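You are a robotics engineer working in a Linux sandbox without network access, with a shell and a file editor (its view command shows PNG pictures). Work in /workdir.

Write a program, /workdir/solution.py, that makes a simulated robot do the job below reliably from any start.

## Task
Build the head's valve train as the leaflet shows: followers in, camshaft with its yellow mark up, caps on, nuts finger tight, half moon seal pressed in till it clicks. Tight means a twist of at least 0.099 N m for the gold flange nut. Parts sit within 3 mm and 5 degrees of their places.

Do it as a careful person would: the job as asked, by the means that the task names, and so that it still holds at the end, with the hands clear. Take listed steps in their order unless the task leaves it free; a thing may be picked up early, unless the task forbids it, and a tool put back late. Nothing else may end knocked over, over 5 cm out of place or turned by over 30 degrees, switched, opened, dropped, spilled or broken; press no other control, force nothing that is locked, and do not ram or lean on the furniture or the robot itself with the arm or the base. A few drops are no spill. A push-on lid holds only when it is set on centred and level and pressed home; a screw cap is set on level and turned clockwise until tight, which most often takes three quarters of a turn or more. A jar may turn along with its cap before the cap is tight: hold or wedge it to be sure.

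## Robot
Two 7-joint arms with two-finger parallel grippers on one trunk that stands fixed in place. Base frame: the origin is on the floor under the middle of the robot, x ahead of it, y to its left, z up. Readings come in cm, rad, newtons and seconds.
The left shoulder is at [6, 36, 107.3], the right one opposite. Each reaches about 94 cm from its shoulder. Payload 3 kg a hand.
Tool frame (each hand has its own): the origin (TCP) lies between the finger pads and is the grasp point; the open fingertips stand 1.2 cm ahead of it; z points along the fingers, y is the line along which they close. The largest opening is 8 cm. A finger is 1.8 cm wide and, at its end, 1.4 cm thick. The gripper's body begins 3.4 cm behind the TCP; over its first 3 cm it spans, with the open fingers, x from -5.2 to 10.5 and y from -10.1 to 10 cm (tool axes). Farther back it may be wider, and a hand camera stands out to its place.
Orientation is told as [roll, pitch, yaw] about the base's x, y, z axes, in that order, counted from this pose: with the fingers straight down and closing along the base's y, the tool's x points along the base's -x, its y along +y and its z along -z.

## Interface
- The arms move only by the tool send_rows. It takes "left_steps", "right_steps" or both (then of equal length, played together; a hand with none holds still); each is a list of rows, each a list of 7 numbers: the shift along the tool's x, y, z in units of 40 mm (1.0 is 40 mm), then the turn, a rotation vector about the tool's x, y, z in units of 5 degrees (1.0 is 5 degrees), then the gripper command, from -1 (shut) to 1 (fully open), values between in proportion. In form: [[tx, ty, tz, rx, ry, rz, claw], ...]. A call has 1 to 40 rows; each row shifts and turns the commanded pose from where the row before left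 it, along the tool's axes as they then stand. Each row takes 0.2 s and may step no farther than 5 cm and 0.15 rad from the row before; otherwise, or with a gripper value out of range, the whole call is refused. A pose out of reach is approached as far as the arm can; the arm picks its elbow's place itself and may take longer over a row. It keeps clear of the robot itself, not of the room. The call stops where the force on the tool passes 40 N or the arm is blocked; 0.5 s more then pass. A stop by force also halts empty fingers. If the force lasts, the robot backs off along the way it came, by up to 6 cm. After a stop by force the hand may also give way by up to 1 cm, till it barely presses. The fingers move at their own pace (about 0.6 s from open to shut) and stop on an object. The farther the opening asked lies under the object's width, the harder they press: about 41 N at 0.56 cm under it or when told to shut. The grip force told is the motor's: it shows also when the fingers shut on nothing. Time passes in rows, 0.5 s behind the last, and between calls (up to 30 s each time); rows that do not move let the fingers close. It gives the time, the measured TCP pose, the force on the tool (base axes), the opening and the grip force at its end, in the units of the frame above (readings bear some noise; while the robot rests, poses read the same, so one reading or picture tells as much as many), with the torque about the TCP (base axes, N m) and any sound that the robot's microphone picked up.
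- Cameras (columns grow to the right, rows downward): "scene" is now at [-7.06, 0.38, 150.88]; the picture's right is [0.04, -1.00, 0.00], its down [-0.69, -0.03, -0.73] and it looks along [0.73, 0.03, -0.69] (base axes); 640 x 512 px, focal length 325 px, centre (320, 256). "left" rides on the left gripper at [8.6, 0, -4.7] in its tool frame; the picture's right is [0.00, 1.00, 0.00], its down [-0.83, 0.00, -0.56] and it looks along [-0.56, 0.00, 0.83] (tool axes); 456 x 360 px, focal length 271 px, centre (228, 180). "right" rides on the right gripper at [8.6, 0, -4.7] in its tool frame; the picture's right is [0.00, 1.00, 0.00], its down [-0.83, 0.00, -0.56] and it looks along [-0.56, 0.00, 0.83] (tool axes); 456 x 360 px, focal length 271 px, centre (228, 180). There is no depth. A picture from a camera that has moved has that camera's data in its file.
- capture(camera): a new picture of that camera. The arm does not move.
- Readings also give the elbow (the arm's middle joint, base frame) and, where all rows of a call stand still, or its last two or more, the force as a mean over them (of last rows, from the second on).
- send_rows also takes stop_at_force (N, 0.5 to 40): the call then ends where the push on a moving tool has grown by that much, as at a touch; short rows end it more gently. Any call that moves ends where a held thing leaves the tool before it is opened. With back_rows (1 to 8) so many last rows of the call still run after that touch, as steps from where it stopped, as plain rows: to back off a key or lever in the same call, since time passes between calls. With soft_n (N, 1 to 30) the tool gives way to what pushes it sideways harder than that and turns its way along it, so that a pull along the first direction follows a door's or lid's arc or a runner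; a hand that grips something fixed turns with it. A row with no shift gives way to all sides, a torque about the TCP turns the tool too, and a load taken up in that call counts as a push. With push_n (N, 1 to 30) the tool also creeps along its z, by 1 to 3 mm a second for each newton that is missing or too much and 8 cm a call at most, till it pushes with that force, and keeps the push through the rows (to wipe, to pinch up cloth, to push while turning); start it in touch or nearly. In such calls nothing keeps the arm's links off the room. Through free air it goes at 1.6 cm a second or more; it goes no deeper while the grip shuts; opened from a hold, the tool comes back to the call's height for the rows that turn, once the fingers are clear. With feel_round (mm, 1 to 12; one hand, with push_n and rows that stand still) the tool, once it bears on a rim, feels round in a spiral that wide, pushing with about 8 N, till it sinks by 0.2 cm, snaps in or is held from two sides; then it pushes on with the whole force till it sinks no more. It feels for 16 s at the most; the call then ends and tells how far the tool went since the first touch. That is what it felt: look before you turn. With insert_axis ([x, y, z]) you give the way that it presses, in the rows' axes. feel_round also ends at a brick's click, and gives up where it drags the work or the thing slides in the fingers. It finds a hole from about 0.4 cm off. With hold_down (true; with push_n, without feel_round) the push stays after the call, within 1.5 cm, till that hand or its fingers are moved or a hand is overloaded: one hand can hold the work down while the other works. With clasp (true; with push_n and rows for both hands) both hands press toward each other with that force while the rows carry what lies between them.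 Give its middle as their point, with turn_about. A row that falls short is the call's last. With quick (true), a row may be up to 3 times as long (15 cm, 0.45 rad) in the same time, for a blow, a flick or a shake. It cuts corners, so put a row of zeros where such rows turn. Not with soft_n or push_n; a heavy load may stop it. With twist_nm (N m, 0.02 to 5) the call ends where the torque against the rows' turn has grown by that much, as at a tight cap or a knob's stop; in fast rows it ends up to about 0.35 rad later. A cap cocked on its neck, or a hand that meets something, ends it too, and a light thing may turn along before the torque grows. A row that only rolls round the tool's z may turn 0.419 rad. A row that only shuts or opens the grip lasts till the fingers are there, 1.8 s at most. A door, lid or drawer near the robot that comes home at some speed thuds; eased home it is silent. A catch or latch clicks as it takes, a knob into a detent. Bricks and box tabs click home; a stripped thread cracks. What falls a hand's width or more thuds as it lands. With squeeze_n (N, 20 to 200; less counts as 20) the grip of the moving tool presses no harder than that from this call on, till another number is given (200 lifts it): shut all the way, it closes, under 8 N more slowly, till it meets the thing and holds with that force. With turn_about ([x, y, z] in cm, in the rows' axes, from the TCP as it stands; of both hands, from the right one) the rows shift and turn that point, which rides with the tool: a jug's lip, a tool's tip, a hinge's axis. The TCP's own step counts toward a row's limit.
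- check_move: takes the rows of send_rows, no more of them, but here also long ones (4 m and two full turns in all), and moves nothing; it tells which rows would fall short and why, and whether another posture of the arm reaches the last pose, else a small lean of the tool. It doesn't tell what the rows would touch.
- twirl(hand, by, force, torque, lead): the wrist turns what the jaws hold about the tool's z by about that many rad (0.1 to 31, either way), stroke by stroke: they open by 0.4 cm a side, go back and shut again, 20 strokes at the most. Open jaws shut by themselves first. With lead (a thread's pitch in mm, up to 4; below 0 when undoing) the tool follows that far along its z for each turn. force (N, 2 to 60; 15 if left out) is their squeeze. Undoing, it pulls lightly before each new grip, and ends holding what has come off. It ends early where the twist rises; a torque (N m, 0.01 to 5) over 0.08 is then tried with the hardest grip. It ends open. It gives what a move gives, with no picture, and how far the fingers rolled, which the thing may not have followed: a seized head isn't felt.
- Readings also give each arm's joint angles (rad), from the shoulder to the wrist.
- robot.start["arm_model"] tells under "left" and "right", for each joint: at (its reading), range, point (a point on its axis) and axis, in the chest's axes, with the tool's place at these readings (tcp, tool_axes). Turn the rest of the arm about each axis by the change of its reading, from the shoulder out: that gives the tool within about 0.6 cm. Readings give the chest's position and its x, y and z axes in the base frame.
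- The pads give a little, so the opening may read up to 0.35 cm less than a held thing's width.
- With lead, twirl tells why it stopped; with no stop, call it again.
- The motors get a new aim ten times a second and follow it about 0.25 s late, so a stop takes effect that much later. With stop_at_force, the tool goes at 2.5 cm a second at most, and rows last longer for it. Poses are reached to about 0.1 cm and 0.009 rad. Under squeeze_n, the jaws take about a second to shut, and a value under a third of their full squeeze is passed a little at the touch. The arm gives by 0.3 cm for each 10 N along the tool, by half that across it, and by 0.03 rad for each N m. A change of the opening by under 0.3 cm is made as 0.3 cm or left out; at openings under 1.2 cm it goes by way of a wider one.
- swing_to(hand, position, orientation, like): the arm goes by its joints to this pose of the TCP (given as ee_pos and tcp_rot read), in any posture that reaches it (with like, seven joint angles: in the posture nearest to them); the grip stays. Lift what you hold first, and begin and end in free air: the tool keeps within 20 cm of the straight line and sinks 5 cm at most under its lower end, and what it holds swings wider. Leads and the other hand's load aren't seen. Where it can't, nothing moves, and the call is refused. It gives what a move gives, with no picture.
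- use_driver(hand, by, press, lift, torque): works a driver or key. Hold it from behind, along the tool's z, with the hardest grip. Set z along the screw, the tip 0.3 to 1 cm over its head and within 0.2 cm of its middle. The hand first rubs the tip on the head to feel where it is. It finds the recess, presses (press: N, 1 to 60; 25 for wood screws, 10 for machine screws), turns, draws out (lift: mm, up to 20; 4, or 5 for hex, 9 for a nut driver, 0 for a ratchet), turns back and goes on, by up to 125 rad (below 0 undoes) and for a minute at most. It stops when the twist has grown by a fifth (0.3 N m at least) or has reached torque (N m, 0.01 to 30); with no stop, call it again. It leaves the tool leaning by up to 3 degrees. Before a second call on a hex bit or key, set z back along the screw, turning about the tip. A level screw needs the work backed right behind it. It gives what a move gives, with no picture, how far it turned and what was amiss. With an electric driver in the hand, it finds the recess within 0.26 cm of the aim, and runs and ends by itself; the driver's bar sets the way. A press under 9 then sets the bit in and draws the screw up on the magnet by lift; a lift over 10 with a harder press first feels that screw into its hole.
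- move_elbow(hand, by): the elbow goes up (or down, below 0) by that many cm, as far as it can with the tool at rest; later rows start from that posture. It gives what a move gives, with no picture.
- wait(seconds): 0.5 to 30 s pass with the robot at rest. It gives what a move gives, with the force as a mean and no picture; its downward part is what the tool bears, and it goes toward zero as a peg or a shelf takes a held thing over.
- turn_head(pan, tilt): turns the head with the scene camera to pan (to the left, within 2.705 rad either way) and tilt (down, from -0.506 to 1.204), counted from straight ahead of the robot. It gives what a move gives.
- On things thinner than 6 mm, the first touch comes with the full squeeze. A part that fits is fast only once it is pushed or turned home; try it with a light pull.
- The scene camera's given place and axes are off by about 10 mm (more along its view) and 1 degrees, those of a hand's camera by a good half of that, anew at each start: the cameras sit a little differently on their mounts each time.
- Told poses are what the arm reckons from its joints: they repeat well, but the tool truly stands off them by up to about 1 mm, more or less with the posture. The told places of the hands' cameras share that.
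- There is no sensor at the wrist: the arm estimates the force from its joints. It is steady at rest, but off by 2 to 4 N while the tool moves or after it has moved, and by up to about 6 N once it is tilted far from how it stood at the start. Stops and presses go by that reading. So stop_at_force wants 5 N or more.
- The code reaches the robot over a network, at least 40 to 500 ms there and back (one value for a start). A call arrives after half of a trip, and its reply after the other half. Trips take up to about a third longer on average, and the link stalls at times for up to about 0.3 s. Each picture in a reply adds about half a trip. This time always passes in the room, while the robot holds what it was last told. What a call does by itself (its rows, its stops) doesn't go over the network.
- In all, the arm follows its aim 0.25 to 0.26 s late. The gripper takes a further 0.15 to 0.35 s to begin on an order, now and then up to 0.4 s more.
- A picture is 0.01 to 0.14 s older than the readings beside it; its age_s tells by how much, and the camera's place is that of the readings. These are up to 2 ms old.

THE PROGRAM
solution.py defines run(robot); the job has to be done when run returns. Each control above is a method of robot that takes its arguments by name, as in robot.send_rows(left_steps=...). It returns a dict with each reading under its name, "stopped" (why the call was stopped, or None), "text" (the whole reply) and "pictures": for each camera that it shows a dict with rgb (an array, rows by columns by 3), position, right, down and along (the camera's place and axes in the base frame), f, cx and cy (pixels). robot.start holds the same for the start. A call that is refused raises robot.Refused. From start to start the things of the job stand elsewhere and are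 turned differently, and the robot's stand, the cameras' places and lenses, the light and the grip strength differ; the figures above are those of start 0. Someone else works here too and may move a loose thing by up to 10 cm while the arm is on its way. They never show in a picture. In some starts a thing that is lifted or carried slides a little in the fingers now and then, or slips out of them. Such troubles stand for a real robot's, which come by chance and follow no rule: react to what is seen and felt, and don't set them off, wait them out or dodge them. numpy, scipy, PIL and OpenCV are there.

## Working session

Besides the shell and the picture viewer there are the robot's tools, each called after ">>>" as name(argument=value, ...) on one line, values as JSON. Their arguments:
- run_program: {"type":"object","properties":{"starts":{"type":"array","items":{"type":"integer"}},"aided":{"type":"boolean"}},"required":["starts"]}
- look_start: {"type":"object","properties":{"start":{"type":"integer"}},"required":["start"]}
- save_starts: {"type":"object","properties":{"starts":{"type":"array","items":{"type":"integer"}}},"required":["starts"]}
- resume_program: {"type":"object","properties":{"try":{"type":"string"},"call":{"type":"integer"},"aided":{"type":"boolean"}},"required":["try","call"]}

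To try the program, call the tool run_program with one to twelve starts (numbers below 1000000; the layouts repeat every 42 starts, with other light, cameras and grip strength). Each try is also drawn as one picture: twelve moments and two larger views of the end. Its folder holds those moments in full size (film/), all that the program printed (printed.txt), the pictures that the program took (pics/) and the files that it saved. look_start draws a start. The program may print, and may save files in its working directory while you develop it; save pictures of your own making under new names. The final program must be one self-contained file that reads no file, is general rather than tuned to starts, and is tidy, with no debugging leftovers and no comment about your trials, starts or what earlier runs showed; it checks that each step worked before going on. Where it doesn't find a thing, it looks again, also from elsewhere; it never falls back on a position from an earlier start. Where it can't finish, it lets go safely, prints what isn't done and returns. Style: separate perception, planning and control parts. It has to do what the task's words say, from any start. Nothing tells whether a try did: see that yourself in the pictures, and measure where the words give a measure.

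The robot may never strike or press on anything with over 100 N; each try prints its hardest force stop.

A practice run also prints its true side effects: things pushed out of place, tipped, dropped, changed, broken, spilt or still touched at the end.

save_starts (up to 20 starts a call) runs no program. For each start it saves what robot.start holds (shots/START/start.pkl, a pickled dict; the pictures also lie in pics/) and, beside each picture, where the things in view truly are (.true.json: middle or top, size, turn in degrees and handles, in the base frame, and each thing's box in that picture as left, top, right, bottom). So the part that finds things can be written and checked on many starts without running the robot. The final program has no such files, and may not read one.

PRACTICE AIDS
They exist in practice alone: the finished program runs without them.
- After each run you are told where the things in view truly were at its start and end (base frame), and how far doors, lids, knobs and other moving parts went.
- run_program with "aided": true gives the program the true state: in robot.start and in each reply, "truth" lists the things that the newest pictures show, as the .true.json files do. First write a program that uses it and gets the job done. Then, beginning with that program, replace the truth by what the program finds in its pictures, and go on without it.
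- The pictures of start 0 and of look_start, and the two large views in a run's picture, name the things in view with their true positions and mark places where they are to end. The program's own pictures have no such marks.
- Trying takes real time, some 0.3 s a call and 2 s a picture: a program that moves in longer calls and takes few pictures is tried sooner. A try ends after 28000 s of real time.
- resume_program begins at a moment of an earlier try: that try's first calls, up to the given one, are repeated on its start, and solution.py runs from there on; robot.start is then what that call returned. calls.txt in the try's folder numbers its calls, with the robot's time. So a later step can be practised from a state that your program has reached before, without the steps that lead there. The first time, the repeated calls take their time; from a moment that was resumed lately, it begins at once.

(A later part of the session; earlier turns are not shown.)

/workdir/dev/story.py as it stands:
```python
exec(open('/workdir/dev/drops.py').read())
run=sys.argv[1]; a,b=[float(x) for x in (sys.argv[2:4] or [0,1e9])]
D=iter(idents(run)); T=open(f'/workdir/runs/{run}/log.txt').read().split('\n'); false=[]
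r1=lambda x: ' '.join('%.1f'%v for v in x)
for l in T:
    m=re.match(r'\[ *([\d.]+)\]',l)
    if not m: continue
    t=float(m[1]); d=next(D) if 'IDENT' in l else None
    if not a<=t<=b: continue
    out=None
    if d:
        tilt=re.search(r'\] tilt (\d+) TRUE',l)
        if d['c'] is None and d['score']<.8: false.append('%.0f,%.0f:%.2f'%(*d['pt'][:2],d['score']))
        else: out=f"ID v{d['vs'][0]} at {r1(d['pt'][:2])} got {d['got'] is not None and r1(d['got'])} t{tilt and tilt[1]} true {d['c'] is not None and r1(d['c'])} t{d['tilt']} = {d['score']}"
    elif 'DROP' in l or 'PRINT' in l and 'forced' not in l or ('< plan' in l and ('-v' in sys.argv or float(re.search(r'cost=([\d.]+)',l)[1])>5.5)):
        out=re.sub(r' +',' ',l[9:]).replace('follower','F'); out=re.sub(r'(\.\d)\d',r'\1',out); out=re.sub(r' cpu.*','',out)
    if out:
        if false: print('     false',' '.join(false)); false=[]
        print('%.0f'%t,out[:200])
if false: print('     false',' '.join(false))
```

```bash
cd /workdir; cat dev/src/f_control.py; sed -n 1,250p dev/src/g_job.py
```

```text
# ============================================================================
# Control: an arm, commanded in the head's frame
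# ============================================================================

class Lost(Trouble):
    """A part is not where it was thought to be, on the bench or in the fingers."""


class Stuck(Exception):
    """The job cannot be finished."""


class Arm:
    """Sends poses as rows and keeps track of the commanded pose, its aim."""

    EASY_JOINTS = np.array([-0.6, 0.35, 0, 1.6, 0, 1.2, -0.8])

    def __init__(self, robot, side, readings):
        self.robot, self.side, self.readings = robot, side, readings
        self.sign = 1 if side == "left" else -1
        self.origin = np.eye(4)
        self.mount = CAMERA_MOUNT
        self.aim = self.pose
        self.opening = 8.0
        self.parked = False
        self.shunned = []
        self.heard_click = False

    @property
    def pose(self):
        roll, pitch, yaw = np.degrees(self.readings[self.side + "_tcp_rot"])
        return inverse(self.origin) @ tool_pose(self.readings[self.side + "_ee_pos"], yaw, pitch, roll)

    @property
    def gap(self):
        return self.readings[self.side + "_finger_gap"]

    @property
    def shoulder(self):
        return apply(inverse(self.origin), np.add(self.readings["chest position"], [6, 36 * self.sign, 0]))

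    @property
    def parking(self):
        return inverse(self.origin) @ tool_pose((60, 74 * self.sign, 112), -10 * self.sign)

    @property
    def contorted(self):
        """Whether the shoulder or the wrist has flipped over, which leaves the arm little room to move."""
        joints = np.array(self.readings[self.side + "_joint angles"])
        return np.any(np.abs(joints[[0, 2, 4]]) > [1.9, 1.5, 2.0]) or joints[5] < -0.1

    def rebase(self, origin):
        """From now on, reckons from this pose of the present frame."""
        self.origin = self.origin @ origin
        self.aim = inverse(origin) @ self.aim

    def look(self):
        return View(self.robot.capture(camera=self.side)["pictures"][self.side], self.pose, self.mount, self.gap)

    def play(self, steps, **options):
        """Plays poses, and numbers as finger openings; tells why the robot stopped, if it did."""
        for first in range(0, len(steps), 40):
            rows = []
            for step in steps[first:first + 40]:
                pose, self.opening = (self.aim, step) if np.isscalar(step) else (step, self.opening)
                change = inverse(self.aim) @ pose
                turn = Rotation.from_matrix(change[:3, :3]).as_rotvec(degrees=True)
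                rows.append(np.round([*change[:3, 3] / 4, *turn / 5, self.opening / 4 - 1], 7).tolist())
                self.aim = pose
            try:
                self.readings.update(self.robot.send_rows(**{self.side + "_steps": rows}, **options))
            except self.robot.Refused as refusal:
                self.aim = self.pose
                raise Trouble(f"a move was refused: {refusal}") from refusal
            self.heard_click |= any(sound in self.readings["text"] for sound in ("click", "snap"))
            stop = self.readings["stopped"]
            if stop:
                self.aim = self.pose
                if "left the tool" in stop:
                    raise Lost("the part left the fingers")
                return stop
        return None

    def off_aim(self):
        miss = inverse(self.aim) @ self.pose
        return np.linalg.norm(miss[:3, 3]) > 0.45 or Rotation.from_matrix(miss[:3, :3]).magnitude() > 0.04

    def follow(self, poses):
        """Goes through free air to the last pose and comes to rest there."""
        goal = poses[-1]
        for _ in range(3):
            stop = self.play(poses + [goal] * 2)
            if stop:
                raise Trouble(f"the {self.side} arm was stopped on its way: {stop}")
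            if not self.off_aim():
                miss = inverse(self.aim) @ self.pose
                turn = Rotation.from_matrix(miss[:3, :3]).as_rotvec(degrees=True)
                self.aim = self.aim @ shift(*miss[:3, 3] / 2) @ spin(*turn / 2)
                return
            self.aim = self.pose
            poses = glide(self, self.aim, goal)
        raise Trouble(f"the {self.side} arm falls short")

    def swing_home(self):
        """Goes by the joints to the parking pose, in an easy posture."""
        home = self.origin @ self.parking
        orientation = Rotation.from_matrix((home @ FINGERS_DOWN)[:3, :3]).as_euler("xyz")
        like = self.EASY_JOINTS * [self.sign, 1, 1, 1, 1, 1, 1]
        try:
            self.readings.update(self.robot.swing_to(
                hand=self.side, position=home[:3, 3].tolist(), orientation=orientation.tolist(), like=like.tolist()))
        except self.robot.Refused as refusal:
            raise Trouble(f"a swing was refused: {refusal}") from refusal
        self.aim = self.pose

    def go(self, goal, step=2.0):
        self.follow(glide(self, self.aim, goal, step))

    def rise(self, height):
        self.go(within_reach(self, shift(z=height) @ self.aim))

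    def touch(self, goal, force, step=0.2):
        """Goes slowly toward a goal; tells whether something was in the way."""
        stop = self.play(glide(self, self.aim, goal, step) + [goal], stop_at_force=force)
        if self.off_aim():
            self.aim = self.pose
        return stop is not None

    def feel_in(self, width_mm):
        """Feels round on a rim till the held part sinks in; tells whether it was felt to be in."""
        stop = self.play([self.aim] * 3, push_n=6, feel_round=width_mm, insert_axis=(-self.aim[2, :3]).tolist())
        self.aim = self.pose
        return "held from two sides" in (stop or "")

    def open_to(self, opening):
        self.play([float(min(opening, 8)), self.aim])

    def close(self, squeeze):
        self.play([0.0, self.aim, self.aim], squeeze_n=squeeze)

    def press(self, pose, span, force, step=0.1):
        """Presses down through a span of heights over a pose and lifts off again; returns where it stopped."""
        self.go(shift(z=span[0]) @ pose)
        self.touch(shift(z=span[1]) @ pose, force, step)
        height = self.pose[2, 3] - pose[2, 3]
        self.go(shift(z=span[0]) @ pose)
        return height


# ============================================================================
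# The job
# ============================================================================

@dataclass
class Fit:
    """How a kind of part goes in, by its heights over its seat.

    It meets the head at the first, is surely inside below the second, and rests at the last.
    It is let go at the third, or lower if the hand has room. It is carried with a clearance.
    """

    seats: list
    meets: float
    inside: float
    let_go: float
    rests: float
    squeeze: float = 60
    clearance: float = 1.5


FITS = {
    FOLLOWER: Fit([shift(0, y, -4.35) for y in BORES], 1.75, 1.35, 1.15, 0),
    CAMSHAFT: Fit([shift()], 1.5, 0.25, 0, 0, clearance=4),
    CAP: Fit([shift(0, y, 0) for y in BEARINGS], 3.1, 2.5, 1.1, 0),
    NUT: Fit([shift(x, y, 2) for y in BEARINGS for x in (-STUD_X, STUD_X)], 1.1, 0.92, 0.7, 0.7),
    SEAL: Fit([shift(0, NOTCH_Y, 0)], 0.9, 0.72, 0.6, 0.15, squeeze=25),
}
LIKENESS = {FOLLOWER: 0.36, CAMSHAFT: 0.16, CAP: 0.45, NUT: 0.28, SEAL: 0.18}
NO_LOAD = np.zeros((0, 3))
NUT_LEAD, NUT_OPENING, LOWEST_TIPS = 0.125, 2.2, 2.4


def tips_at(nut):
    """The fingertips' height for turning a nut on its stud: over its flange, and clear of the cap."""
    return max(LOWEST_TIPS, nut.pose[2, 3] + 0.3)


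def seat_of(part):
    """The seat in which a part stands, or None."""
    fit, symmetry = FITS[part.kind], part.kind.symmetry
    square = part.kind in (FOLLOWER, NUT) or abs((yaw_of(part.pose) + 8) % symmetry - 8) < 8
    for seat in fit.seats if square and part.upright else []:
        x, y, z = (part.pose - seat)[:3, 3]
        if np.hypot(x, y) < 0.35 and -0.5 < z < fit.inside:
            return seat
    return None


class Bench:
    """What is known of the bench, and the looking that keeps this up to date."""

    LOOK_FIRST = {FOLLOWER: (-7, 23), CAMSHAFT: (-15, -1), NUT: (-14, -26), CAP: (-4, -26), SEAL: (5, -26)}
    LOOK_NEXT = [(-16, 20), (3, 26), (-16, 9), (-16, -12), (-8, -38), (4, -38)]

    def __init__(self, robot):
        readings = dict(robot.start)
        self.arms = [Arm(robot, side, readings) for side in ("left", "right")]
        self.parts = []
        self.rest = None
        self.surveys = []
        self.mistaken = []
        self.taken = []

    @property
    def working_arm(self):
        return min(self.arms, key=lambda arm: arm.parked)

    def relief(self, without=None):
        return Relief([part for part in self.parts if part is not without], self.rest)

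    def loose(self, kind):
        return [part for part in self.parts if part.kind is kind and not part.fitted]

    def missing(self, kind):
        return len(FITS[kind].seats) - sum(part.kind is kind for part in self.parts)

    def spots(self, kind, rough=False):
        """Where a part may be set down: on bare bench or, if it is set down neatly, also where parts have stood."""
        alike_kinds = (FOLLOWER,) if kind is FOLLOWER else (CAP, NUT)
        spots = [[*part.centre[:2], part.foot, 3.5] for part in self.taken
                 if part.kind in alike_kinds and part.upright and part.foot < BENCH_Z + 2 and not rough]
        if self.rest is not None and not self.loose(CAMSHAFT) and not rough:
            spots += [[*apply(self.rest, [x, y, REST_PLATE]), 4.5 + x / 2] for x in (0, -1.9) for y in (0, -3, 3)]
        return np.vstack([*spots, bare_spots([view for _, view in self.surveys], self.relief())])

    def park(self, arm):
        if not arm.parked:
            with suppress(Trouble):
                arm.follow(route(arm, self.relief(), arm.parking, NO_LOAD))
            if arm.contorted or np.linalg.norm((arm.pose - arm.parking)[:3, 3]) > 3:
                arm.swing_home()
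            arm.parked = True

    def bring(self, arm, goal, hold=None):
        """Moves an arm clear of everything to a pose, with the other one out of the way."""
        for each in self.arms:
            if each is not arm or (arm.contorted and not hold):
                self.park(each)
        arm.parked = False
        if hold:
            load = apply(hold.pose, hold.part.shape.points[::3])
            way = route(arm, self.relief(hold.part), goal, load, FITS[hold.part.kind].clearance, 2.6)
        else:
            way = route(arm, self.relief(), goal, NO_LOAD)
        try:
            arm.follow(way)
        except Lost:
            raise
        except Trouble:
            arm.shunned.append(goal)
            raise

    def find_head(self):
        """Looks down on the bench here and there till the head shows, and makes it the frame."""
        for arm in self.arms:
            arm.rise(max(0, 113 - arm.aim[2, 3]))
            arm.swing_home()
            arm.parked = True
        for x, y in [(74, -4), (74, -17), (66, -34), (74, 9), (72, 24), (62, 40), (58, -14), (58, 8), (66, -52)]:
            arm = self.arms[y < 0]
            pose = plan_blind_look(arm, np.array([x, y, 82.0]))
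            if pose is None:
                continue
            over = within_reach(arm, shift(z=112 - pose[2, 3]) @ pose)
            arm.follow(glide(arm, arm.aim, over) + glide(arm, over, pose))
            head = find_head(arm.look())
            if head is not None:
                arm.parked = False
                for each in self.arms:
                    each.rebase(head)
                return
            arm.follow(glide(arm, arm.aim, over) + glide(arm, over, arm.parking))
        raise Stuck("the head is nowhere to be seen")

    def calibrate(self, arm):
        """Looks at the head from several sides and touches its wall, to learn where it and the camera are."""
        calibration = Calibration()
        for turn, pitch in [(135, 45), (100, 5), (55, 35), (5, 5), (-45, 35), (-95, 15), (-135, 35), (-20, 25),
                            (75, 15), (120, 25), (140, 5)]:
            pose = plan_head_look(arm, self.relief(), turn, pitch)
            if pose is not None:
                with suppress(Trouble):
                    self.bring(arm, pose)
                    calibration.add(arm.look())
            if len(calibration.sightings) >= 6:
                break
        if len(calibration.sightings) < 4 or calibration.misfit > 0.2:
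            raise Trouble(f"the {arm.side} camera does not make out the head")
        _, pose = plan_press([arm], self.relief(), [(-5.85, y, 0) for y in (-13, -4.75, 4.75, 13)], range(0, 360, 30))
        arm.close(20)
        self.bring(arm, calibration.head @ shift(z=2.5) @ pose)
        height = arm.press(calibration.head @ pose, (0.9, -0.9), 6)
        if abs(height) < 0.6:
            calibration.fix_height(calibration.head[2, 3] + height)
        arm.rebase(calibration.head)
        arm.mount = calibration.mount
        arm.opening = 8.0

    def overlook(self, point, distance, arms=None, unlike=()):
        """A picture from above a point, from another side if the first cannot be reached."""
        for _ in range(3):
            arm, pose = plan_look(arms or self.arms, self.relief(), point, distance, unlike)
            arm.opening = 8.0
            with suppress(Trouble):
                self.bring(arm, pose)
                return arm.look()
        raise Trouble("no camera gets over that place")

    def survey(self, point, distance=27):
        """Looks down on a patch of the bench, and keeps the picture to compare later ones with."""
        view = self.overlook(np.array(point, float), distance)
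        self.surveys.append((self.working_arm, view))
        return view

    def newcomers(self, kind, view, level, least):
        """The upright parts that a picture shows on a level, where no part is known to be."""
        found = []
        for part in sight_parts(kind, view, level, 3 if kind is CAMSHAFT else 6 + 2 * len(FITS[kind].seats)):
            relief = Relief(self.parts + found, None if kind is CAMSHAFT else self.rest)
            inner = apply(part.pose, part.shape.centre + 0.7 * (part.shape.points[::5] - part.shape.centre))
            if likeness(part, [view]) < least or len(found) == self.missing(kind):
                break
            if relief.hides(inner, view.eye).mean() < 0.15 and relief.room(part.centre[None])[0] < 4.5 and not self.doubted(part):
                found.append(part)
        return found

    def doubted(self, part):
        return sum(other.kind is part.kind and np.linalg.norm(part.centre - other.centre) < 1 for other in self.mistaken) > 1

    def search(self, kind):
        """Surveys the bench, from a likely place outward, till every part of a kind is accounted for."""
        level = BENCH_Z + (1.1 if kind is CAMSHAFT else 0.6)
        places = [*self.LOOK_FIRST.values(), *self.LOOK_NEXT]
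        for place in sorted(places, key=lambda place: np.hypot(*np.subtract(place, self.LOOK_FIRST[kind]))):
            if self.missing(kind):
                with suppress(Trouble):
                    self.parts += self.newcomers(kind, self.survey([*place, level]), level, LIKENESS[kind])
        if self.rest is None and self.loose(CAMSHAFT):
            self.rest = self.loose(CAMSHAFT)[0].pose

    def suspects(self, kind, near):
        """Places where a lost part may lie: the surveys are made again, the nearest first, and compared."""
        for arm, before in sorted(self.surveys, key=lambda survey: np.linalg.norm((survey[1].eye - near)[:2])):
            arm.opening = 8.0
            try:
                self.bring(arm, before.tool)
            except Trouble:
                continue
            view, relief = arm.look(), self.relief()
            levels = [BENCH_Z + 0.6] + [FLOOR_Z] * (kind is not FOLLOWER)
            points = [part.centre for level in levels for part in self.newcomers(kind, view, level, 0.85 * LIKENESS[kind])]
            size = 0.8 * min(kind.shape.radius, 2.5)
            pixels = changes(before, view, self.parts + self.taken, size * view.focal / 22)
            yield from points + [relief.hit(view.eye, sight, size + 0.3) for sight in view.sights(pixels)]

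    def inspect(self, kind, point):
        """Looks at a place from all round; returns how clearly a part of a kind shows there, and the part.

        A clarity of 1 is beyond doubt. Less is asked of a follower on its side, whose flank mirrors the bench.
        """
        def possible(part):
            heights = relief.room(apply(part.pose, part.shape.points)[:, None])[0]
            lies = seat_of(part) is not None or (np.percentile(heights, 90) > 0.3 and heights.min() < 3)
            known = any(other.kind is kind and np.linalg.norm(other.centre - part.centre) < 1.2 for other in self.parts)
            return lies and not known and not self.doubted(part)

        relief = Relief(self.parts, None if kind is CAMSHAFT else self.rest)
        views = []
        for _ in range(5):
            with suppress(Trouble):
                views.append(self.overlook(point, 25 if kind is CAMSHAFT else 15, unlike=[view.eye for view in views]))
        part = identify(kind, views, point, possible) if len(views) > 1 else None
        if part is None:
            return 0, None
        part.seat = seat_of(part)
        mirrors = kind is FOLLOWER and abs(part.pose[2, 2]) < 0.3 and not part.in_head
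        return likeness(part, views) / LIKENESS[kind] / (0.68 if mirrors else 1), part

    def recover(self, kind, near, first=()):
        """Finds a part that has dropped, toppled or been moved, looking at some places first."""
        best, inspected = (0, None), []
        for point in itertools.chain(first, self.suspects(kind, near)):
            if all(np.linalg.norm((point - other)[:2]) > 1.5 for other in inspected):
                inspected.append(point)
                best = max(best, self.inspect(kind, point), key=lambda found: found[0])
            if best[0] > 1:
                break
```

```bash
cd /workdir; sed -n 251,620p dev/src/g_job.py
```

```text
        if best[0] > 0.8:
            self.parts.append(best[1])

    def measure(self, part, leg):
        """Finds a part's exact pose in two close pictures: one from above, one on the way down to it."""
        kind, arm = part.kind, leg.arm
        guesses = [part]
        if kind is CAMSHAFT:
            views = [self.overlook(apply(part.pose, [0, y, 0]), 19) for y in (3, -12)]
        else:
            close = within_reach(arm, shift(z=3.5) @ leg.take)
            views = [self.overlook(part.centre, 15, [arm], [(close @ arm.mount)[:3, 3]])]
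            arm.opening = min(8.0, leg.grip.width + OPEN_TO_TAKE + 1.5)
            self.bring(arm, close)
            views.append(arm.look())
            guesses += spot_parts(part, views[:1], np.r_[part.centre[:2], part.foot], 2, 1)
        guesses = [align(guess, views, sighted_freedoms(guess, views[0], 0.35, 1.1)) for guess in guesses]
        seen = clearest(guesses, views)[0]
        if kind is not CAMSHAFT:
            tilted = align(seen, views, tilt_freedoms(seen))
            seen = tilted if likeness(tilted, views) > 1.25 * likeness(seen, views) else seen
        if min(likeness(seen, [view]) for view in views) < LIKENESS[kind]:
            raise Lost(f"the {kind.name} is not where it was")
        part.pose = seen.pose
        if kind is CAMSHAFT:
            part.pose = part.pose @ spin(y=np.clip(mark_angle(part.pose, views[1]) or 0, -25, 25))


class Hold:
    """A part in an arm's fingers, with its pose in the tool's frame."""

    def __init__(self, arm, part, pose):
        self.arm, self.part, self.pose = arm, part, pose
        self.sway = 8 if part.kind is CAMSHAFT else 1
        self.looked, _ = self.seen(pose, arm.look(), 0.4, self.sway)

    def seen(self, guess, view, sink, turn):
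        part = align(self.part.at(view.tool @ guess), [view], held_freedoms(view.tool, sink, turn))
        return inverse(view.tool) @ part.pose, agreement(part, view)

    def check(self):
        """Looks whether the part has slid in the fingers, and allows for that; a long slide has to show clearly."""
        if self.arm.gap < 0.5:
            raise Lost(f"the {self.part.kind.name} is not in the fingers")
        view = self.arm.look()
        fits = [self.seen(self.looked, view, *doubt) for doubt in ((0.5, self.sway), (1.4, self.sway), (1.4, 20))]
        looked, _ = fits[np.argmax(np.multiply([score for _, score in fits], (1, 0.85, 0.7)))]
        slide = looked @ inverse(self.looked)
        centre = apply(self.pose, self.part.shape.centre)
        moves = np.linalg.norm(apply(slide, centre) - centre)
        turns = np.degrees(Rotation.from_matrix(slide[:3, :3]).magnitude())
        if moves > 0.15 or turns > (1 if self.part.kind is CAMSHAFT else 4):
            self.pose, self.looked = slide @ self.pose, looked


class Job:
    """The steps of the leaflet, each made of moves that are checked as they go."""

    TRIES = 16

    def __init__(self, robot):
        self.bench = Bench(robot)
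        self.arms = self.bench.arms
        self.part = None
        self.done = []

    def prepare(self):
        bench = self.bench
        bench.find_head()
        for arm in sorted(self.arms, key=lambda arm: arm.parked):
            bench.calibrate(arm)
        for kind in (FOLLOWER, CAMSHAFT, NUT, CAP):
            bench.search(kind)
        for point, distance in (((0, -7, FLOOR_Z), 22), ((0, 7, FLOOR_Z), 22), ((-17, 17, BENCH_Z), 27)):
            with suppress(Trouble):
                bench.survey(point, distance)

    def plan(self, parts, goal):
        """The part that gets to the goal most easily, and its next leg."""
        bench, kind = self.bench, parts[0].kind
        upright = [part for part in parts if part.upright]
        options = [(part, plan_direct(self.arms, bench.relief(part), part, goal)) for part in upright]
        if upright and not any(leg and (leg.cost < 4 or kind is CAMSHAFT) for _, leg in options):
            spots = bench.spots(kind)
            options += [(part, plan_relay(self.arms, bench.relief(part), part, goal, spots)) for part in upright]
        if not any(leg for _, leg in options):
            spots = bench.spots(kind, rough=True)
            options = [(part, plan_rescue(self.arms, bench.relief(part), part, spots)) for part in parts]
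        options = [(part, leg) for part, leg in options if leg]
        if not options:
            self.part = parts[0]
            raise Lost(f"no way to bring the {kind.name} to its place")
        return min(options, key=lambda option: option[1].cost + (0 if option[1].last else 1))

    def grasp(self, part, leg):
        """Closes the fingers on a part; returns its pose in the tool's frame."""
        arm = leg.arm
        arm.opening = min(8.0, leg.grip.width + OPEN_TO_TAKE)
        self.bench.bring(arm, shift(z=3.5) @ leg.take)
        arm.go(shift(z=2.6 if part.kind is CAMSHAFT else 1.4) @ leg.take)
        if arm.touch(leg.take, 9, 0.4) and arm.pose[2, 3] > leg.take[2, 3] + 0.2:
            arm.shunned.append(leg.take)
            arm.rise(3)
            raise Lost(f"something is in the way at the {part.kind.name}")
        arm.close(FITS[part.kind].squeeze)
        if not leg.grasps(arm.gap):
            self.let_go(arm)
            raise Lost(f"the fingers did not get the {part.kind.name} properly")
        off = (inverse(leg.take) @ arm.pose)[:3, 3]
        return shift(-off[0], 0, -off[2]) @ inverse(leg.grip.pose)

    def let_go(self, arm):
        arm.open_to(arm.gap + OPEN_TO_LEAVE + 0.1)
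        arm.rise(4.5)

    def carry(self, hold, place, above):
        """Brings a held part over a place; returns the tool's pose for leaving it there."""
        arm = hold.arm
        if hold.part.kind is CAMSHAFT:
            self.bench.bring(arm, within_reach(arm, shift(z=above + 6) @ place @ inverse(hold.pose)), hold)
            hold.check()
            arm.go(within_reach(arm, shift(z=above + 5.5) @ place @ inverse(hold.pose)))
            arm.touch(shift(z=above + 0.5) @ place @ inverse(hold.pose), 12, 0.5)
        else:
            self.bench.bring(arm, shift(z=above) @ place @ inverse(hold.pose), hold)
        hold.check()
        leave = place @ inverse(hold.pose)
        arm.go(shift(z=above - 0.4) @ leave)
        return leave

    def set_down(self, hold, place):
        """Lowers a held part onto whatever is under this place, and lets go."""
        arm = hold.arm
        leave = self.carry(hold, place, 2.2)
        if not arm.touch(shift(z=-2) @ leave, 6):
            raise Trouble(f"nothing bears the {hold.part.kind.name} there")
        hold.part.pose = arm.pose @ hold.pose
        if hold.part.kind is FOLLOWER and hold.part.upright and arm.pose[2, 3] > leave[2, 3] + 0.2:
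            arm.feel_in(3)
            hold.part.pose = arm.pose @ hold.pose
        self.let_go(arm)

    def insert(self, hold, place):
        """Lowers a held part into its seat, feeling for the way in if it meets a rim, and lets go."""
        arm, part = hold.arm, hold.part
        fit, relief = FITS[part.kind], self.bench.relief(part)
        for width_mm in (3, 4, 5):
            leave = self.carry(hold, place, fit.meets - fit.let_go + 1.0)
            lower = np.array([shift(z=-depth) @ leave for depth in np.arange(0, fit.let_go - fit.rests + 0.26, 0.05)])
            roomy = np.isfinite(strain(arm, relief, lower, arm.gap + OPEN_TO_LEAVE, REACH + 0.4))
            arm.touch(lower[max(0, np.cumprod(roomy).sum() - 1)], 12 if part.kind is CAMSHAFT else 6)
            seated, inside = leave[2, 3] - fit.let_go, fit.inside
            if arm.pose[2, 3] - seated > inside:
                rim = min(arm.pose[2, 3] - seated, fit.meets + 0.3)
                inside = max(inside, rim - (fit.meets - fit.inside) - 0.1)
                if arm.feel_in(width_mm) and part.kind is NUT:
                    inside = max(inside, fit.meets)
            if arm.pose[2, 3] - seated < inside:
                part.pose = shift(z=fit.rests - fit.let_go) @ place
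                self.let_go(arm)
                return
        raise Trouble(f"the {part.kind.name} does not go in")

    def put_back(self, hold):
        """Frees the hand of a part that cannot be left where it was meant to go."""
        for _ in range(2):
            try:
                return self.set_down(hold, hold.part.pose)
            except Lost:
                raise
            except Trouble as trouble:
                print(trouble)
        hold.arm.touch(shift(z=BENCH_Z - hold.arm.aim[2, 3]) @ hold.arm.aim, 6, 0.5)
        self.let_go(hold.arm)
        raise Lost(f"the {hold.part.kind.name} was set down on the way")

    def move(self, part, leg):
        """Takes a part along one leg; if it cannot be left at the end, it is put back."""
        held = self.grasp(part, leg)
        self.bench.taken.append(part.at(part.pose))
        part.cradled = False
        hold = Hold(leg.arm, part, held)
        try:
            leg.arm.go(shift(z=1.6) @ leg.arm.aim, 0.6)
            (self.insert if leg.last else self.set_down)(hold, leg.leave @ inverse(leg.grip.pose))
        except Lost:
            raise
        except Trouble:
            leg.arm.shunned.append(leg.leave)
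            self.put_back(hold)
            raise

    def feel_seat(self, part):
        """Presses lightly on a part that was let go, and feels whether it has gone down into its seat."""
        top = apply(part.pose, [0, 0, part.shape.height])
        arm, flush = plan_press(self.arms, self.bench.relief(part), [top], range(0, 360, 30))
        above = FITS[part.kind].inside + 0.5
        arm.close(20)
        self.bench.bring(arm, shift(z=above + 0.5) @ flush)
        height = arm.press(flush, (above, -0.7), 7)
        if height < -0.4:
            raise Lost(f"the {part.kind.name} is not in its seat")
        if height > 0.25:
            part.pose, part.seat = shift(z=height) @ part.pose, None
            raise Trouble(f"the {part.kind.name} has not gone down into its seat")

    def true_up(self, camshaft):
        """Rolls the camshaft in its bearings till its mark is up."""
        for _ in range(6):
            view = self.bench.overlook(np.array([0, SPROCKET_Y + 3, 0]), 17)
            seen = align(camshaft.at(np.eye(4)), [view], loose_freedoms(0.3, 0.3, 0.5))
            roll = mark_angle(seen.pose, view)
            if agreement(seen, view) < 0.6 * LIKENESS[CAMSHAFT] or np.linalg.norm(seen.pose[:3, 3]) > 0.35:
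                raise Lost("the camshaft does not lie in its bearings")
            if roll is not None and abs(roll) < 2.5:
                return
            turned = camshaft.at(spin(y=np.clip(25 if roll is None else roll, -25, 25)))
            leg = plan_direct(self.arms, self.bench.relief(camshaft), turned, np.eye(4))
            if leg is None:
                break
            self.grasp(turned, leg)
            leg.arm.go(leg.leave)
            self.let_go(leg.arm)
        raise Trouble("the camshaft's mark is not up")

    def run_down(self, nut):
        """Grips a nut on its stud by its flats, and winds it down till it is tight."""
        strokes = plan_strokes(self.arms, self.bench.relief(nut), nut.seat[:3, 3], LOWEST_TIPS)
        arm, yaw = strokes.arm, strokes.first - (strokes.first - yaw_of(nut.pose)) % 60
        tool = nut_tool(nut.seat[:3, 3], tips_at(nut), yaw, strokes.pitch)
        arm.opening = NUT_OPENING
        self.bench.bring(arm, shift(z=2) @ tool)
        try:
            arm.go(shift(z=1) @ tool)
            if arm.touch(tool, 9):
                raise Trouble("the fingers do not get round the nut")
            arm.close(FITS[NUT].squeeze)
            if not 1.1 < arm.gap < 1.34:
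                raise (Lost if arm.gap < 1.0 else Trouble)("the fingers did not get the nut by its flats")
            self.wind(nut, strokes, yaw)
        finally:
            arm.open_to(NUT_OPENING)
            arm.rise(3)
        if nut.over_seat > 0.26:
            raise Trouble("the nut jams before it is down")

    def wind(self, nut, strokes, yaw):
        """Turns a gripped nut clockwise, stroke by stroke, till the fingers slip over its corners twice running."""
        def turning(start, end, tips):
            count = int(np.ceil(abs(end - start) / (7.5 if strokes.pitch else 20) - 1e-6))
            return [nut_tool(nut.seat[:3, 3], tips, yaw, strokes.pitch) for yaw in np.linspace(start, end, count + 1)]

        arm, last = strokes.arm, strokes.first - strokes.sweep
        flats, slips, back = arm.gap, 0, []
        while slips < 2:
            if nut.over_seat < -0.45:
                raise Trouble("the nut turns and turns without getting tight")
            pressed = tips_at(nut) - (0.12 if nut.over_seat > 0.51 else 0.03)
            halfway, gaps = max(last, yaw - 30), []
            for steps in (back + turning(yaw, halfway, pressed), turning(halfway, last, pressed)[1:] + turning(last, last, pressed)):
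                if arm.play(steps) or arm.gap < 1.0 or arm.off_aim():
                    raise Trouble("the fingers lost the nut")
                gaps.append(arm.gap)
            slips = slips + 1 if max(gaps) > flats + 0.06 else 0
            if not slips:
                nut.pose = nut.pose @ shift(z=NUT_LEAD * (last - yaw) / 360) @ spin(z=last - yaw)
            yaw = strokes.first
            back = [NUT_OPENING] + turning(last, yaw, pressed)[1:] + turning(yaw, yaw, tips_at(nut)) * 2 + [0.0]

    def press_home(self, seal):
        """Presses the seal with the shut fingertips, harder each time, till it clicks."""
        for force, step in ((30, 0.1), (40, 0.2), (40, 0.35), (40, 0.5), (40, 0.5)):
            arm, flush = plan_press(self.arms, self.bench.relief(), [(0, NOTCH_Y + 0.7, 0)], (0, 180))
            arm.close(20)
            self.bench.bring(arm, shift(z=2.5) @ flush)
            if arm.press(flush, (1.5, -4.5), force, step) < -0.7:
                raise Lost("the seal is not in its notch")
            if any(each.heard_click for each in self.arms):
                arm.rise(4)
                return
        raise Stuck("the seal does not click")

    def candidates(self, kind):
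        """The loose parts that may be taken next: first any that has fallen over or lies in the head."""
        bench = self.bench
        for look in (lambda: bench.search(kind), lambda: bench.recover(kind, np.zeros(3)), None):
            parts = [part for part in bench.loose(kind) if part.seat is None]
            if parts:
                return [part for part in parts if part.in_head or not part.upright] or parts
            if look:
                bench.mistaken.clear()
                look()
        raise Stuck(f"no {kind.name} is to be seen")

    def fetch(self, kind, seat):
        """Takes the handiest part of a kind one leg nearer to a seat."""
        bench, goal = self.bench, shift(z=FITS[kind].let_go) @ seat
        self.part, leg = self.plan(self.candidates(kind), goal)
        if not leg.topples:
            bench.measure(self.part, leg)
            _, leg = self.plan([self.part], goal)
        self.move(self.part, leg)
        if leg.last:
            self.part.seat = seat
        elif leg.topples:
            bench.parts.remove(self.part)
            bench.recover(kind, self.part.centre, [self.part.centre])

    def fit(self, kind, seat):
        """Gets some part of a kind into a seat for good, whatever happens to it on the way."""
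        bench = self.bench
        settle = {CAMSHAFT: self.true_up, NUT: self.run_down, SEAL: self.press_home}.get(kind, self.feel_seat)
        for arm in self.arms:
            arm.heard_click = False
        for _ in range(self.TRIES):
            try:
                self.part = next((part for part in bench.parts if part.seat is seat), None)
                if self.part is None:
                    self.fetch(kind, seat)
                else:
                    settle(self.part)
                    self.part.fitted = True
                    return
            except Lost as trouble:
                print(trouble)
                bench.parts.remove(self.part)
                bench.mistaken.append(self.part)
                bench.recover(kind, bench.working_arm.pose[:3, 3])
            except Trouble as trouble:
                print(trouble)
        raise Stuck(f"gave up on a {kind.name}")

    def build(self):
        self.prepare()
        for kind, fit in FITS.items():
            for seat in fit.seats:
                self.fit(kind, seat)
                self.done.append(kind)
            if kind is CAP:
                self.fit(CAMSHAFT, FITS[CAMSHAFT].seats[0])

    def withdraw(self):
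        for arm in self.arms:
            with suppress(Trouble):
                self.bench.park(arm)


def run(robot):
    job = Job(robot)
    try:
        job.build()
    except (Stuck, Trouble) as trouble:
        print("stopped:", trouble)
    job.withdraw()
    for kind, fit in FITS.items():
        if job.done.count(kind) < len(fit.seats):
            print(f"not done: {len(fit.seats) - job.done.count(kind)} x {kind.name}")
```

```bash
cd /workdir; python dev/story.py 032_start20 | cut -c1-220 | head -70; cat dev/debug.py
```

```text
235  DROP F from [-7.5 20.8 -9.7] at [-2.4 7.3 6.9]
283 ID v30 at -0.2 12.3 got 0.0 12.3 -1.5 t90 true 0.0 12.3 -1.5 t89.0 = 0.852
     false -9,19:0.69 -8,25:0.19
469 ID v46 at -1.4 -12.6 got 0.0 -12.4 -1.7 t177 true False tNone = 0.94
565 ID v55 at -3.8 -11.5 got -4.3 -13.5 -0.4 t90 true False tNone = 0.823
623 ID v60 at 0.7 -11.6 got -0.0 -12.5 -1.7 t180 true False tNone = 0.856
656  < plan [F(-0.0 -12.3 -0.4 | -8.2 -2.3 177.5), Leg[right take(0.0 -12.5 -0.6 | 91.8 -25.0 0.0) leave(-14.9 20.1 -9.7 | 120.0 45.0 -0.0) last=False w=3.0 cost=18.0]]
714 ID v68 at -14.5 19.2 got -12.7 17.1 -10.7 t0 true -12.7 17.0 -10.8 t0.0 = 1.324
764  PRINT the F is not where it was
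822 ID v76 at -12.7 17.0 got -12.7 17.1 -10.7 t0 true -12.7 17.0 -10.8 t0.0 = 1.364
877  DROP F from [-1.2 26.6 -9.6] at [-1.3 26.5 10.3]
898 ID v85 at -1.4 26.8 got -1.4 26.7 -9.7 t0 true -1.4 26.7 -9.8 t0.0 = 1.527
1000  DROP F from [-14.3 26.7 -10.7] at [-10.1 20.6 6.8]
1044 ID v98 at -20.2 22.4 got -20.7 23.4 -10.9 t180 true False tNone = 1.048
1044  PRINT no way to bring the F to its place
1119 ID v104 at -20.9 24.5 got -20.6 23.4 -11.1 t180 true False tNone = 1.121
1119  < plan [F(-20.6 23.4 -9.7 | 6.8 0.0 180.0), Leg[right take(-20.6 23.4 -10.3 | 176.8 -20.0 0.0) leave(-15.3 24.0 -9.8 | 120.0 45.0 -0.0) last=False w=3.0 cost=17.9]]
1213 ID v111 at -15.0 23.6 got -15.6 24.7 -10.6 t90 true -15.6 24.6 -10.6 t90.0 = 1.213
1213  < plan [F(-16.2 25.8 -10.5 | 30.2 0.0 90.0), Leg[right take(-15.2 24.1 -10.5 | 120.2 -5.0 0.0) leave(-15.2 30.1 -9.6 | -60.0 45.0 -0.0) last=False w=3.0 cost=8.0]]
1309 ID v118 at -15.0 29.8 got -14.1 28.2 -10.7 t0 true -14.1 28.2 -10.8 t0.0 = 1.505
1357  DROP F from [-14.1 28.2 -10.7] at [-14.2 28.2 -4.3]
1389 ID v127 at -17.1 27.8 got -17.0 27.9 -10.7 t0 true -16.9 27.9 -10.8 t0.0 = 1.431
1452  DROP F from [-17.0 27.8 -10.6] at [-8.4 16.2 6.7]
1508 ID v136 at -0.8 12.6 got 0.1 12.2 -1.5 t90 true 0.1 12.3 -1.4 t89.0 = 0.848
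1580 ID v141 at -9.5 14.5 got -7.7 15.2 -10.5 t90 true -7.6 15.1 -10.6 t90.0 = 1.293
1580  PRINT no way to bring the F to its place
1655 ID v147 at -0.9 12.6 got 0.1 12.3 -1.4 t78 true 0.1 12.3 -1.4 t89.0 = 0.825
1728 ID v152 at -9.6 14.4 got -7.7 15.2 -10.5 t90 true -7.6 15.1 -10.6 t90.0 = 1.283
1728  PRINT no way to bring the F to its place
1803 ID v158 at -0.8 12.6 got 0.1 12.2 -1.5 t90 true 0.1 12.3 -1.4 t89.0 = 0.858
1875 ID v163 at -9.5 14.4 got -8.2 15.3 -9.6 t110 true -7.6 15.1 -10.6 t90.0 = 0.534
1944 ID v168 at -7.3 18.1 got -7.7 16.7 -10.6 t90 true -7.7 15.1 -10.6 t90.0 = 0.92
     false -9,19:0.47 -19,-6:0.40 -17,3:0.36 -15,16:0.62 -4,25:0.06
2371 ID v203 at -3.8 -12.2 got -4.3 -13.4 -0.3 t87 true False tNone = 0.922
2424 ID v208 at -5.7 -19.3 got -5.8 -21.8 -11.0 t78 true False tNone = 0.992
2461  PRINT no way to bring the F to its place
2494 ID v216 at -3.8 -12.2 got -4.3 -13.4 -0.3 t87 true False tNone = 0.878
2547 ID v221 at -5.5 -19.4 got -6.8 -21.8 -10.9 t79 true False tNone = 0.934
2635 ID v228 at -8.8 14.2 got -8.2 15.4 -9.4 t105 true -7.7 15.1 -10.6 t90.0 = 0.801
     false -16,10:0.53 -17,3:0.35
2836 ID v244 at -0.3 12.3 got 0.1 12.3 -1.4 t90 true 0.0 12.3 -1.5 t89.0 = 0.833
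     false -9,19:0.46
2975 ID v255 at -7.5 18.2 got -7.7 16.7 -10.5 t90 true -7.7 15.1 -10.6 t90.0 = 0.897
     false -15,16:0.63 -4,25:0.00
3118  PRINT stopped: DEV: time
3160  PRINT not done: 5 x F
3160  PRINT not done: 1 x camshaft
3160  PRINT not done: 3 x cap
3160  PRINT not done: 6 x nut
3160  PRINT not done: 1 x seal


# ---- DEV WRAPPER (not part of the final file) ----
import pickle as _pk, time as _tm, traceback as _tb
np.set_printoptions(precision=2, suppress=True, linewidth=200)
_LOG = []
_STATE = {"job": None, "ctx": []}
def _now():
    j = _STATE["job"]
    return j.arms[0].readings.get("time", 0) if j else 0
def _say(*a):
    _print(f"[{_now():7.1f}]", "  " * len(_STATE["ctx"]), *a, flush=True, file=_FILE)
_print, _FILE = print, open("log.txt", "w")
def print(*a):
    _say("PRINT", *a); _print(f"[{_now():.0f}]", *[str(x)[:700] for x in a])
def _p(T):
    e = Rotation.from_matrix(T[:3, :3]).as_euler("ZYX", degrees=True)
    return f"({T[0,3]:.2f} {T[1,3]:.2f} {T[2,3]:.2f} | {e[0]:.1f} {e[1]:.1f} {e[2]:.1f})"
def _t(T):
    return _p(T @ FINGERS_DOWN)
def _fmt(a):
    if isinstance(a, Part): return f"{a.kind.name}{_p(a.pose)}"
    if isinstance(a, Kind): return a.name
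    if isinstance(a, Arm): return a.side
    if isinstance(a, Leg): return f"Leg[{a.arm.side} take{_t(a.take)} leave{_t(a.leave)} last={a.last} w={a.grip.width} cost={a.cost:.2f}]"
    if isinstance(a, Hold): return "hold" + _p(a.pose)
    if isinstance(a, str): return a[:20].replace("\n", " ")
    if isinstance(a, View): return f"view{getattr(a,'number','?')}"
    if isinstance(a, np.ndarray) and a.shape == (4, 4): return _p(a)
    if isinstance(a, (list, tuple)): return "[" + ", ".join(_fmt(x) for x in a) + "]"
    if isinstance(a, (float, np.floating)): return f"{a:.3f}"
    return str(a)[:120]
def _trace(cls, name, args=True, result=True):
    f = getattr(cls, name)
    def g(self, *a, **k):
        _say(">", name, " ".join(_fmt(x) for x in a) if args and name not in ("plan", "grasp", "seen") else "") if name not in ("plan", "seen") else None
        _STATE["ctx"].append(name); c = _tm.process_time()
        try:
            r = f(self, *a, **k)
        finally:
            _STATE["ctx"].pop()
        if result and r is not None: _say("<", name, _fmt(r), f"cpu {_tm.process_time()-c:.1f}")
        return r
    setattr(cls, name, g)
_TRUE = {"cam follower": "follower", "new camshaft": "camshaft", "cam cap": "cap", "gold flange nut": "nut", "half moon seal": "seal"}
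def _look(self):
    reply = self.robot.capture(camera=self.side)
    pic = reply["pictures"][self.side]
    v = View(pic, self.pose, self.mount, self.gap); v.number = len(_LOG); v.truth = reply.get("truth")
    j = _STATE["job"]
    cv2.imwrite(f"v{len(_LOG)}.png", np.ascontiguousarray(pic["rgb"][..., ::-1]))
    _LOG.append(dict(f=pic["f"], cx=pic["cx"], cy=pic["cy"], tool=self.pose, mount=self.mount, origin=self.origin,
                     side=self.side, truth=reply.get("truth"), ctx=list(_STATE["ctx"]), time=_now(), gap=self.gap,
                     parts=[(p.kind.name, p.pose.copy(), p.fitted) for p in j.bench.parts], rest=j.bench.rest))
    near = ""
    if v.truth:
        tcp = (self.origin @ self.pose)[:3, 3]
        ts = [t for t in v.truth if t["name"] in _TRUE]
        if ts:
            t = min(ts, key=lambda t: np.linalg.norm(t["centre"] - tcp))
            if np.linalg.norm(t["centre"] - tcp) < 12:
                near = f"true {_TRUE[t['name']]} head {apply(inverse(self.origin), t['centre'])} tool {apply(inverse(self.origin @ self.pose), t['centre'])} yaw {t.get('yaw')} tilt {t.get('tilt')}"
    _say(f"look {v.number} {self.side} {_t(self.pose)}", near, "q", np.round(self.readings[self.side + "_joint angles"], 1) if not near else "")
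    return v
Arm.look = _look
def _link5(self):
    m = self.robot.start["arm_model"][self.side]; J = [dict(point=p, axis=a, at=t) for p, a, t in zip(m["point"], m["axis"], m["at"])]
    q = self.readings[self.side + "_joint angles"]; T = np.eye(4)
    for j, a in list(zip(J, q))[:5]:
        p = np.array(j["point"], float); T = T @ shift(*p) @ spin(*np.degrees(a - j["at"]) * np.array(j["axis"])) @ shift(*-p)
    w = apply(T, J[5]["point"]); ax = T[:3, :3] @ np.array(J[5]["axis"]) * np.sign(J[5]["axis"][1]) * -self.sign
    C = inverse(self.origin) @ shift(*self.readings["chest position"])
    return apply(C, w), C[:3, :3] @ ax
def _rack(self):
    w, ax = _link5(self)
    pts = apply(inverse(RACK_POSE), [w + k * ax for k in (0, 4, 8)])
    d = np.linalg.norm(np.maximum(np.c_[-1 - pts[:, 0], -1 - pts[:, 1], pts[:, 2] - 16.5], 0), axis=1).min() - 5.5
    if d < 3 and not np.allclose(self.origin, np.eye(4)): _say("RACK", self.side, f"{d:.1f}", "wrist", w, "model", wrist_at(self, self.pose), "left", ax)
_play = Arm.play
def _play2(self, steps, **o):
    _STATE["calls"] = _STATE.get("calls", 0) + (len(steps) + 39) // 40
    try:
        r = _play(self, steps, **o)
    finally:
        R = self.readings; s = self.side
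        snd = [l for l in R.get("text", "").split("\n") if any(w in l.lower() for w in ("sound", "hear", "click", "snap", "thud", "crack", "microphone"))]
        _rack(self)
        q = R[s + "_joint angles"]; odd = bool(self.contorted)
        if odd != _STATE.get("odd" + s, False): _STATE["odd" + s] = odd; _say("POSTURE", s, "odd" if odd else "fine", q, _t(self.pose))
        if not R["stopped"] and "push_n" not in o and self.off_aim(): _say("OFF AIM", _t(self.aim), _t(self.pose), R[s + "_joint angles"], R[s + "_ft_force"])
        if o or R["stopped"] or snd or VERBOSE or _STATE["ctx"][-1:] == ["run_down"]:
            _say(f"#{_STATE['calls'] + len(_LOG)}", s, len(steps), {k: v for k, v in o.items() if k != "insert_axis"}, _t(self.pose), "gap", self.gap, "F", R[s + "_ft_force"], *(["T", R[s + "_ft_torque"]] if _STATE["ctx"][-1:] == ["run_down"] else []), "|", (R["stopped"] or "").replace("the force on the tool changed by as much as was asked", "TOUCH").replace("stopped in ", "")[:150], snd or "")
    return r
Arm.play = _play2
VERBOSE = False
_swing = Arm.swing_home
def _swing2(self):
    q = self.readings[self.side + "_joint angles"]; _STATE["calls"] = _STATE.get("calls", 0) + 1
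    _swing(self); _say("SWING", self.side, q, "->", self.readings[self.side + "_joint angles"], self.readings["stopped"])
Arm.swing_home = _swing2
for _c, _ns in [(Bench, "find_head calibrate survey search measure recover inspect newcomers"), (Hold, "seen"), (Arm, "press"), (Job, "plan grasp set_down insert feel_seat true_up run_down press_home fit put_back")]:
    for _n in _ns.split():
        if hasattr(_c, _n): _trace(_c, _n)
_likeness = likeness
def likeness(part, views):
    r = _likeness(part, views)
    if (r > 0.7 * LIKENESS[part.kind] or _STATE["ctx"][-1:] == ["measure"]) and not _STATE.get("quiet"):
        _say("likeness", _fmt(part), _fmt(views), f"{r:.2f}")
    return r
_clearest = clearest
def clearest(parts, views):
    _STATE["quiet"] = True
    try: return _clearest(parts, views)
    finally: _STATE["quiet"] = False
_mark = mark_angle
def mark_angle(pose, view):
    r = _mark(pose, view)
    if _STATE["ctx"][-1:] == ["true_up"]: _say("mark", _p(pose), r)
    return r
_solve = Calibration.solve
def _solve2(self):
    _solve(self); _say("calib", len(self.sightings), [len(s[1]) for s in self.sightings], "head", _p(self.head), "mount", _p(inverse(CAMERA_MOUNT) @ self.mount), f"misfit {self.misfit:.3f}")
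Calibration.solve = _solve2
_SNAPS = []
_fit = Job.fit
def _pack(p): return (p.kind.name, p.pose.copy(), p.cradled, p.fitted, None if p.seat is None else [s is p.seat for s in FITS[p.kind].seats].index(True))
def _fit2(self, kind, seat):
    b = self.bench; call = _STATE.get("calls", 0) + len(_LOG)
    _SNAPS.append(dict(call=call, kind=kind.name, done=[k.name for k in self.done], parts=[_pack(p) for p in b.parts], taken=[_pack(p) for p in b.taken], rest=b.rest,
                       surveys=[getattr(v, "number", None) for _, v in b.surveys], arms=[dict(origin=a.origin, mount=a.mount, aim=a.aim, opening=a.opening, parked=a.parked) for a in self.arms]))
    _say("SNAP", len(_SNAPS) - 1, "call", call)
    return _fit(self, kind, seat)
Job.fit = _fit2
_init = Job.__init__
def _init2(self, robot):
    _init(self, robot); _STATE["job"] = self
Job.__init__ = _init2
_run = run
def run(robot):
    try:
        _run(robot)
    except Exception:
        print(_tb.format_exc())
    finally:
        j = _STATE["job"]
        _pk.dump(dict(snaps=_SNAPS, views=_LOG, origins=[a.origin for a in j.arms], mounts=[a.mount for a in j.arms],
                      parts=[(p.kind.name, p.pose, p.fitted) for p in j.bench.parts], rest=j.bench.rest), open("log.pkl", "wb"))
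        _say("END cpu", _tm.process_time())
```

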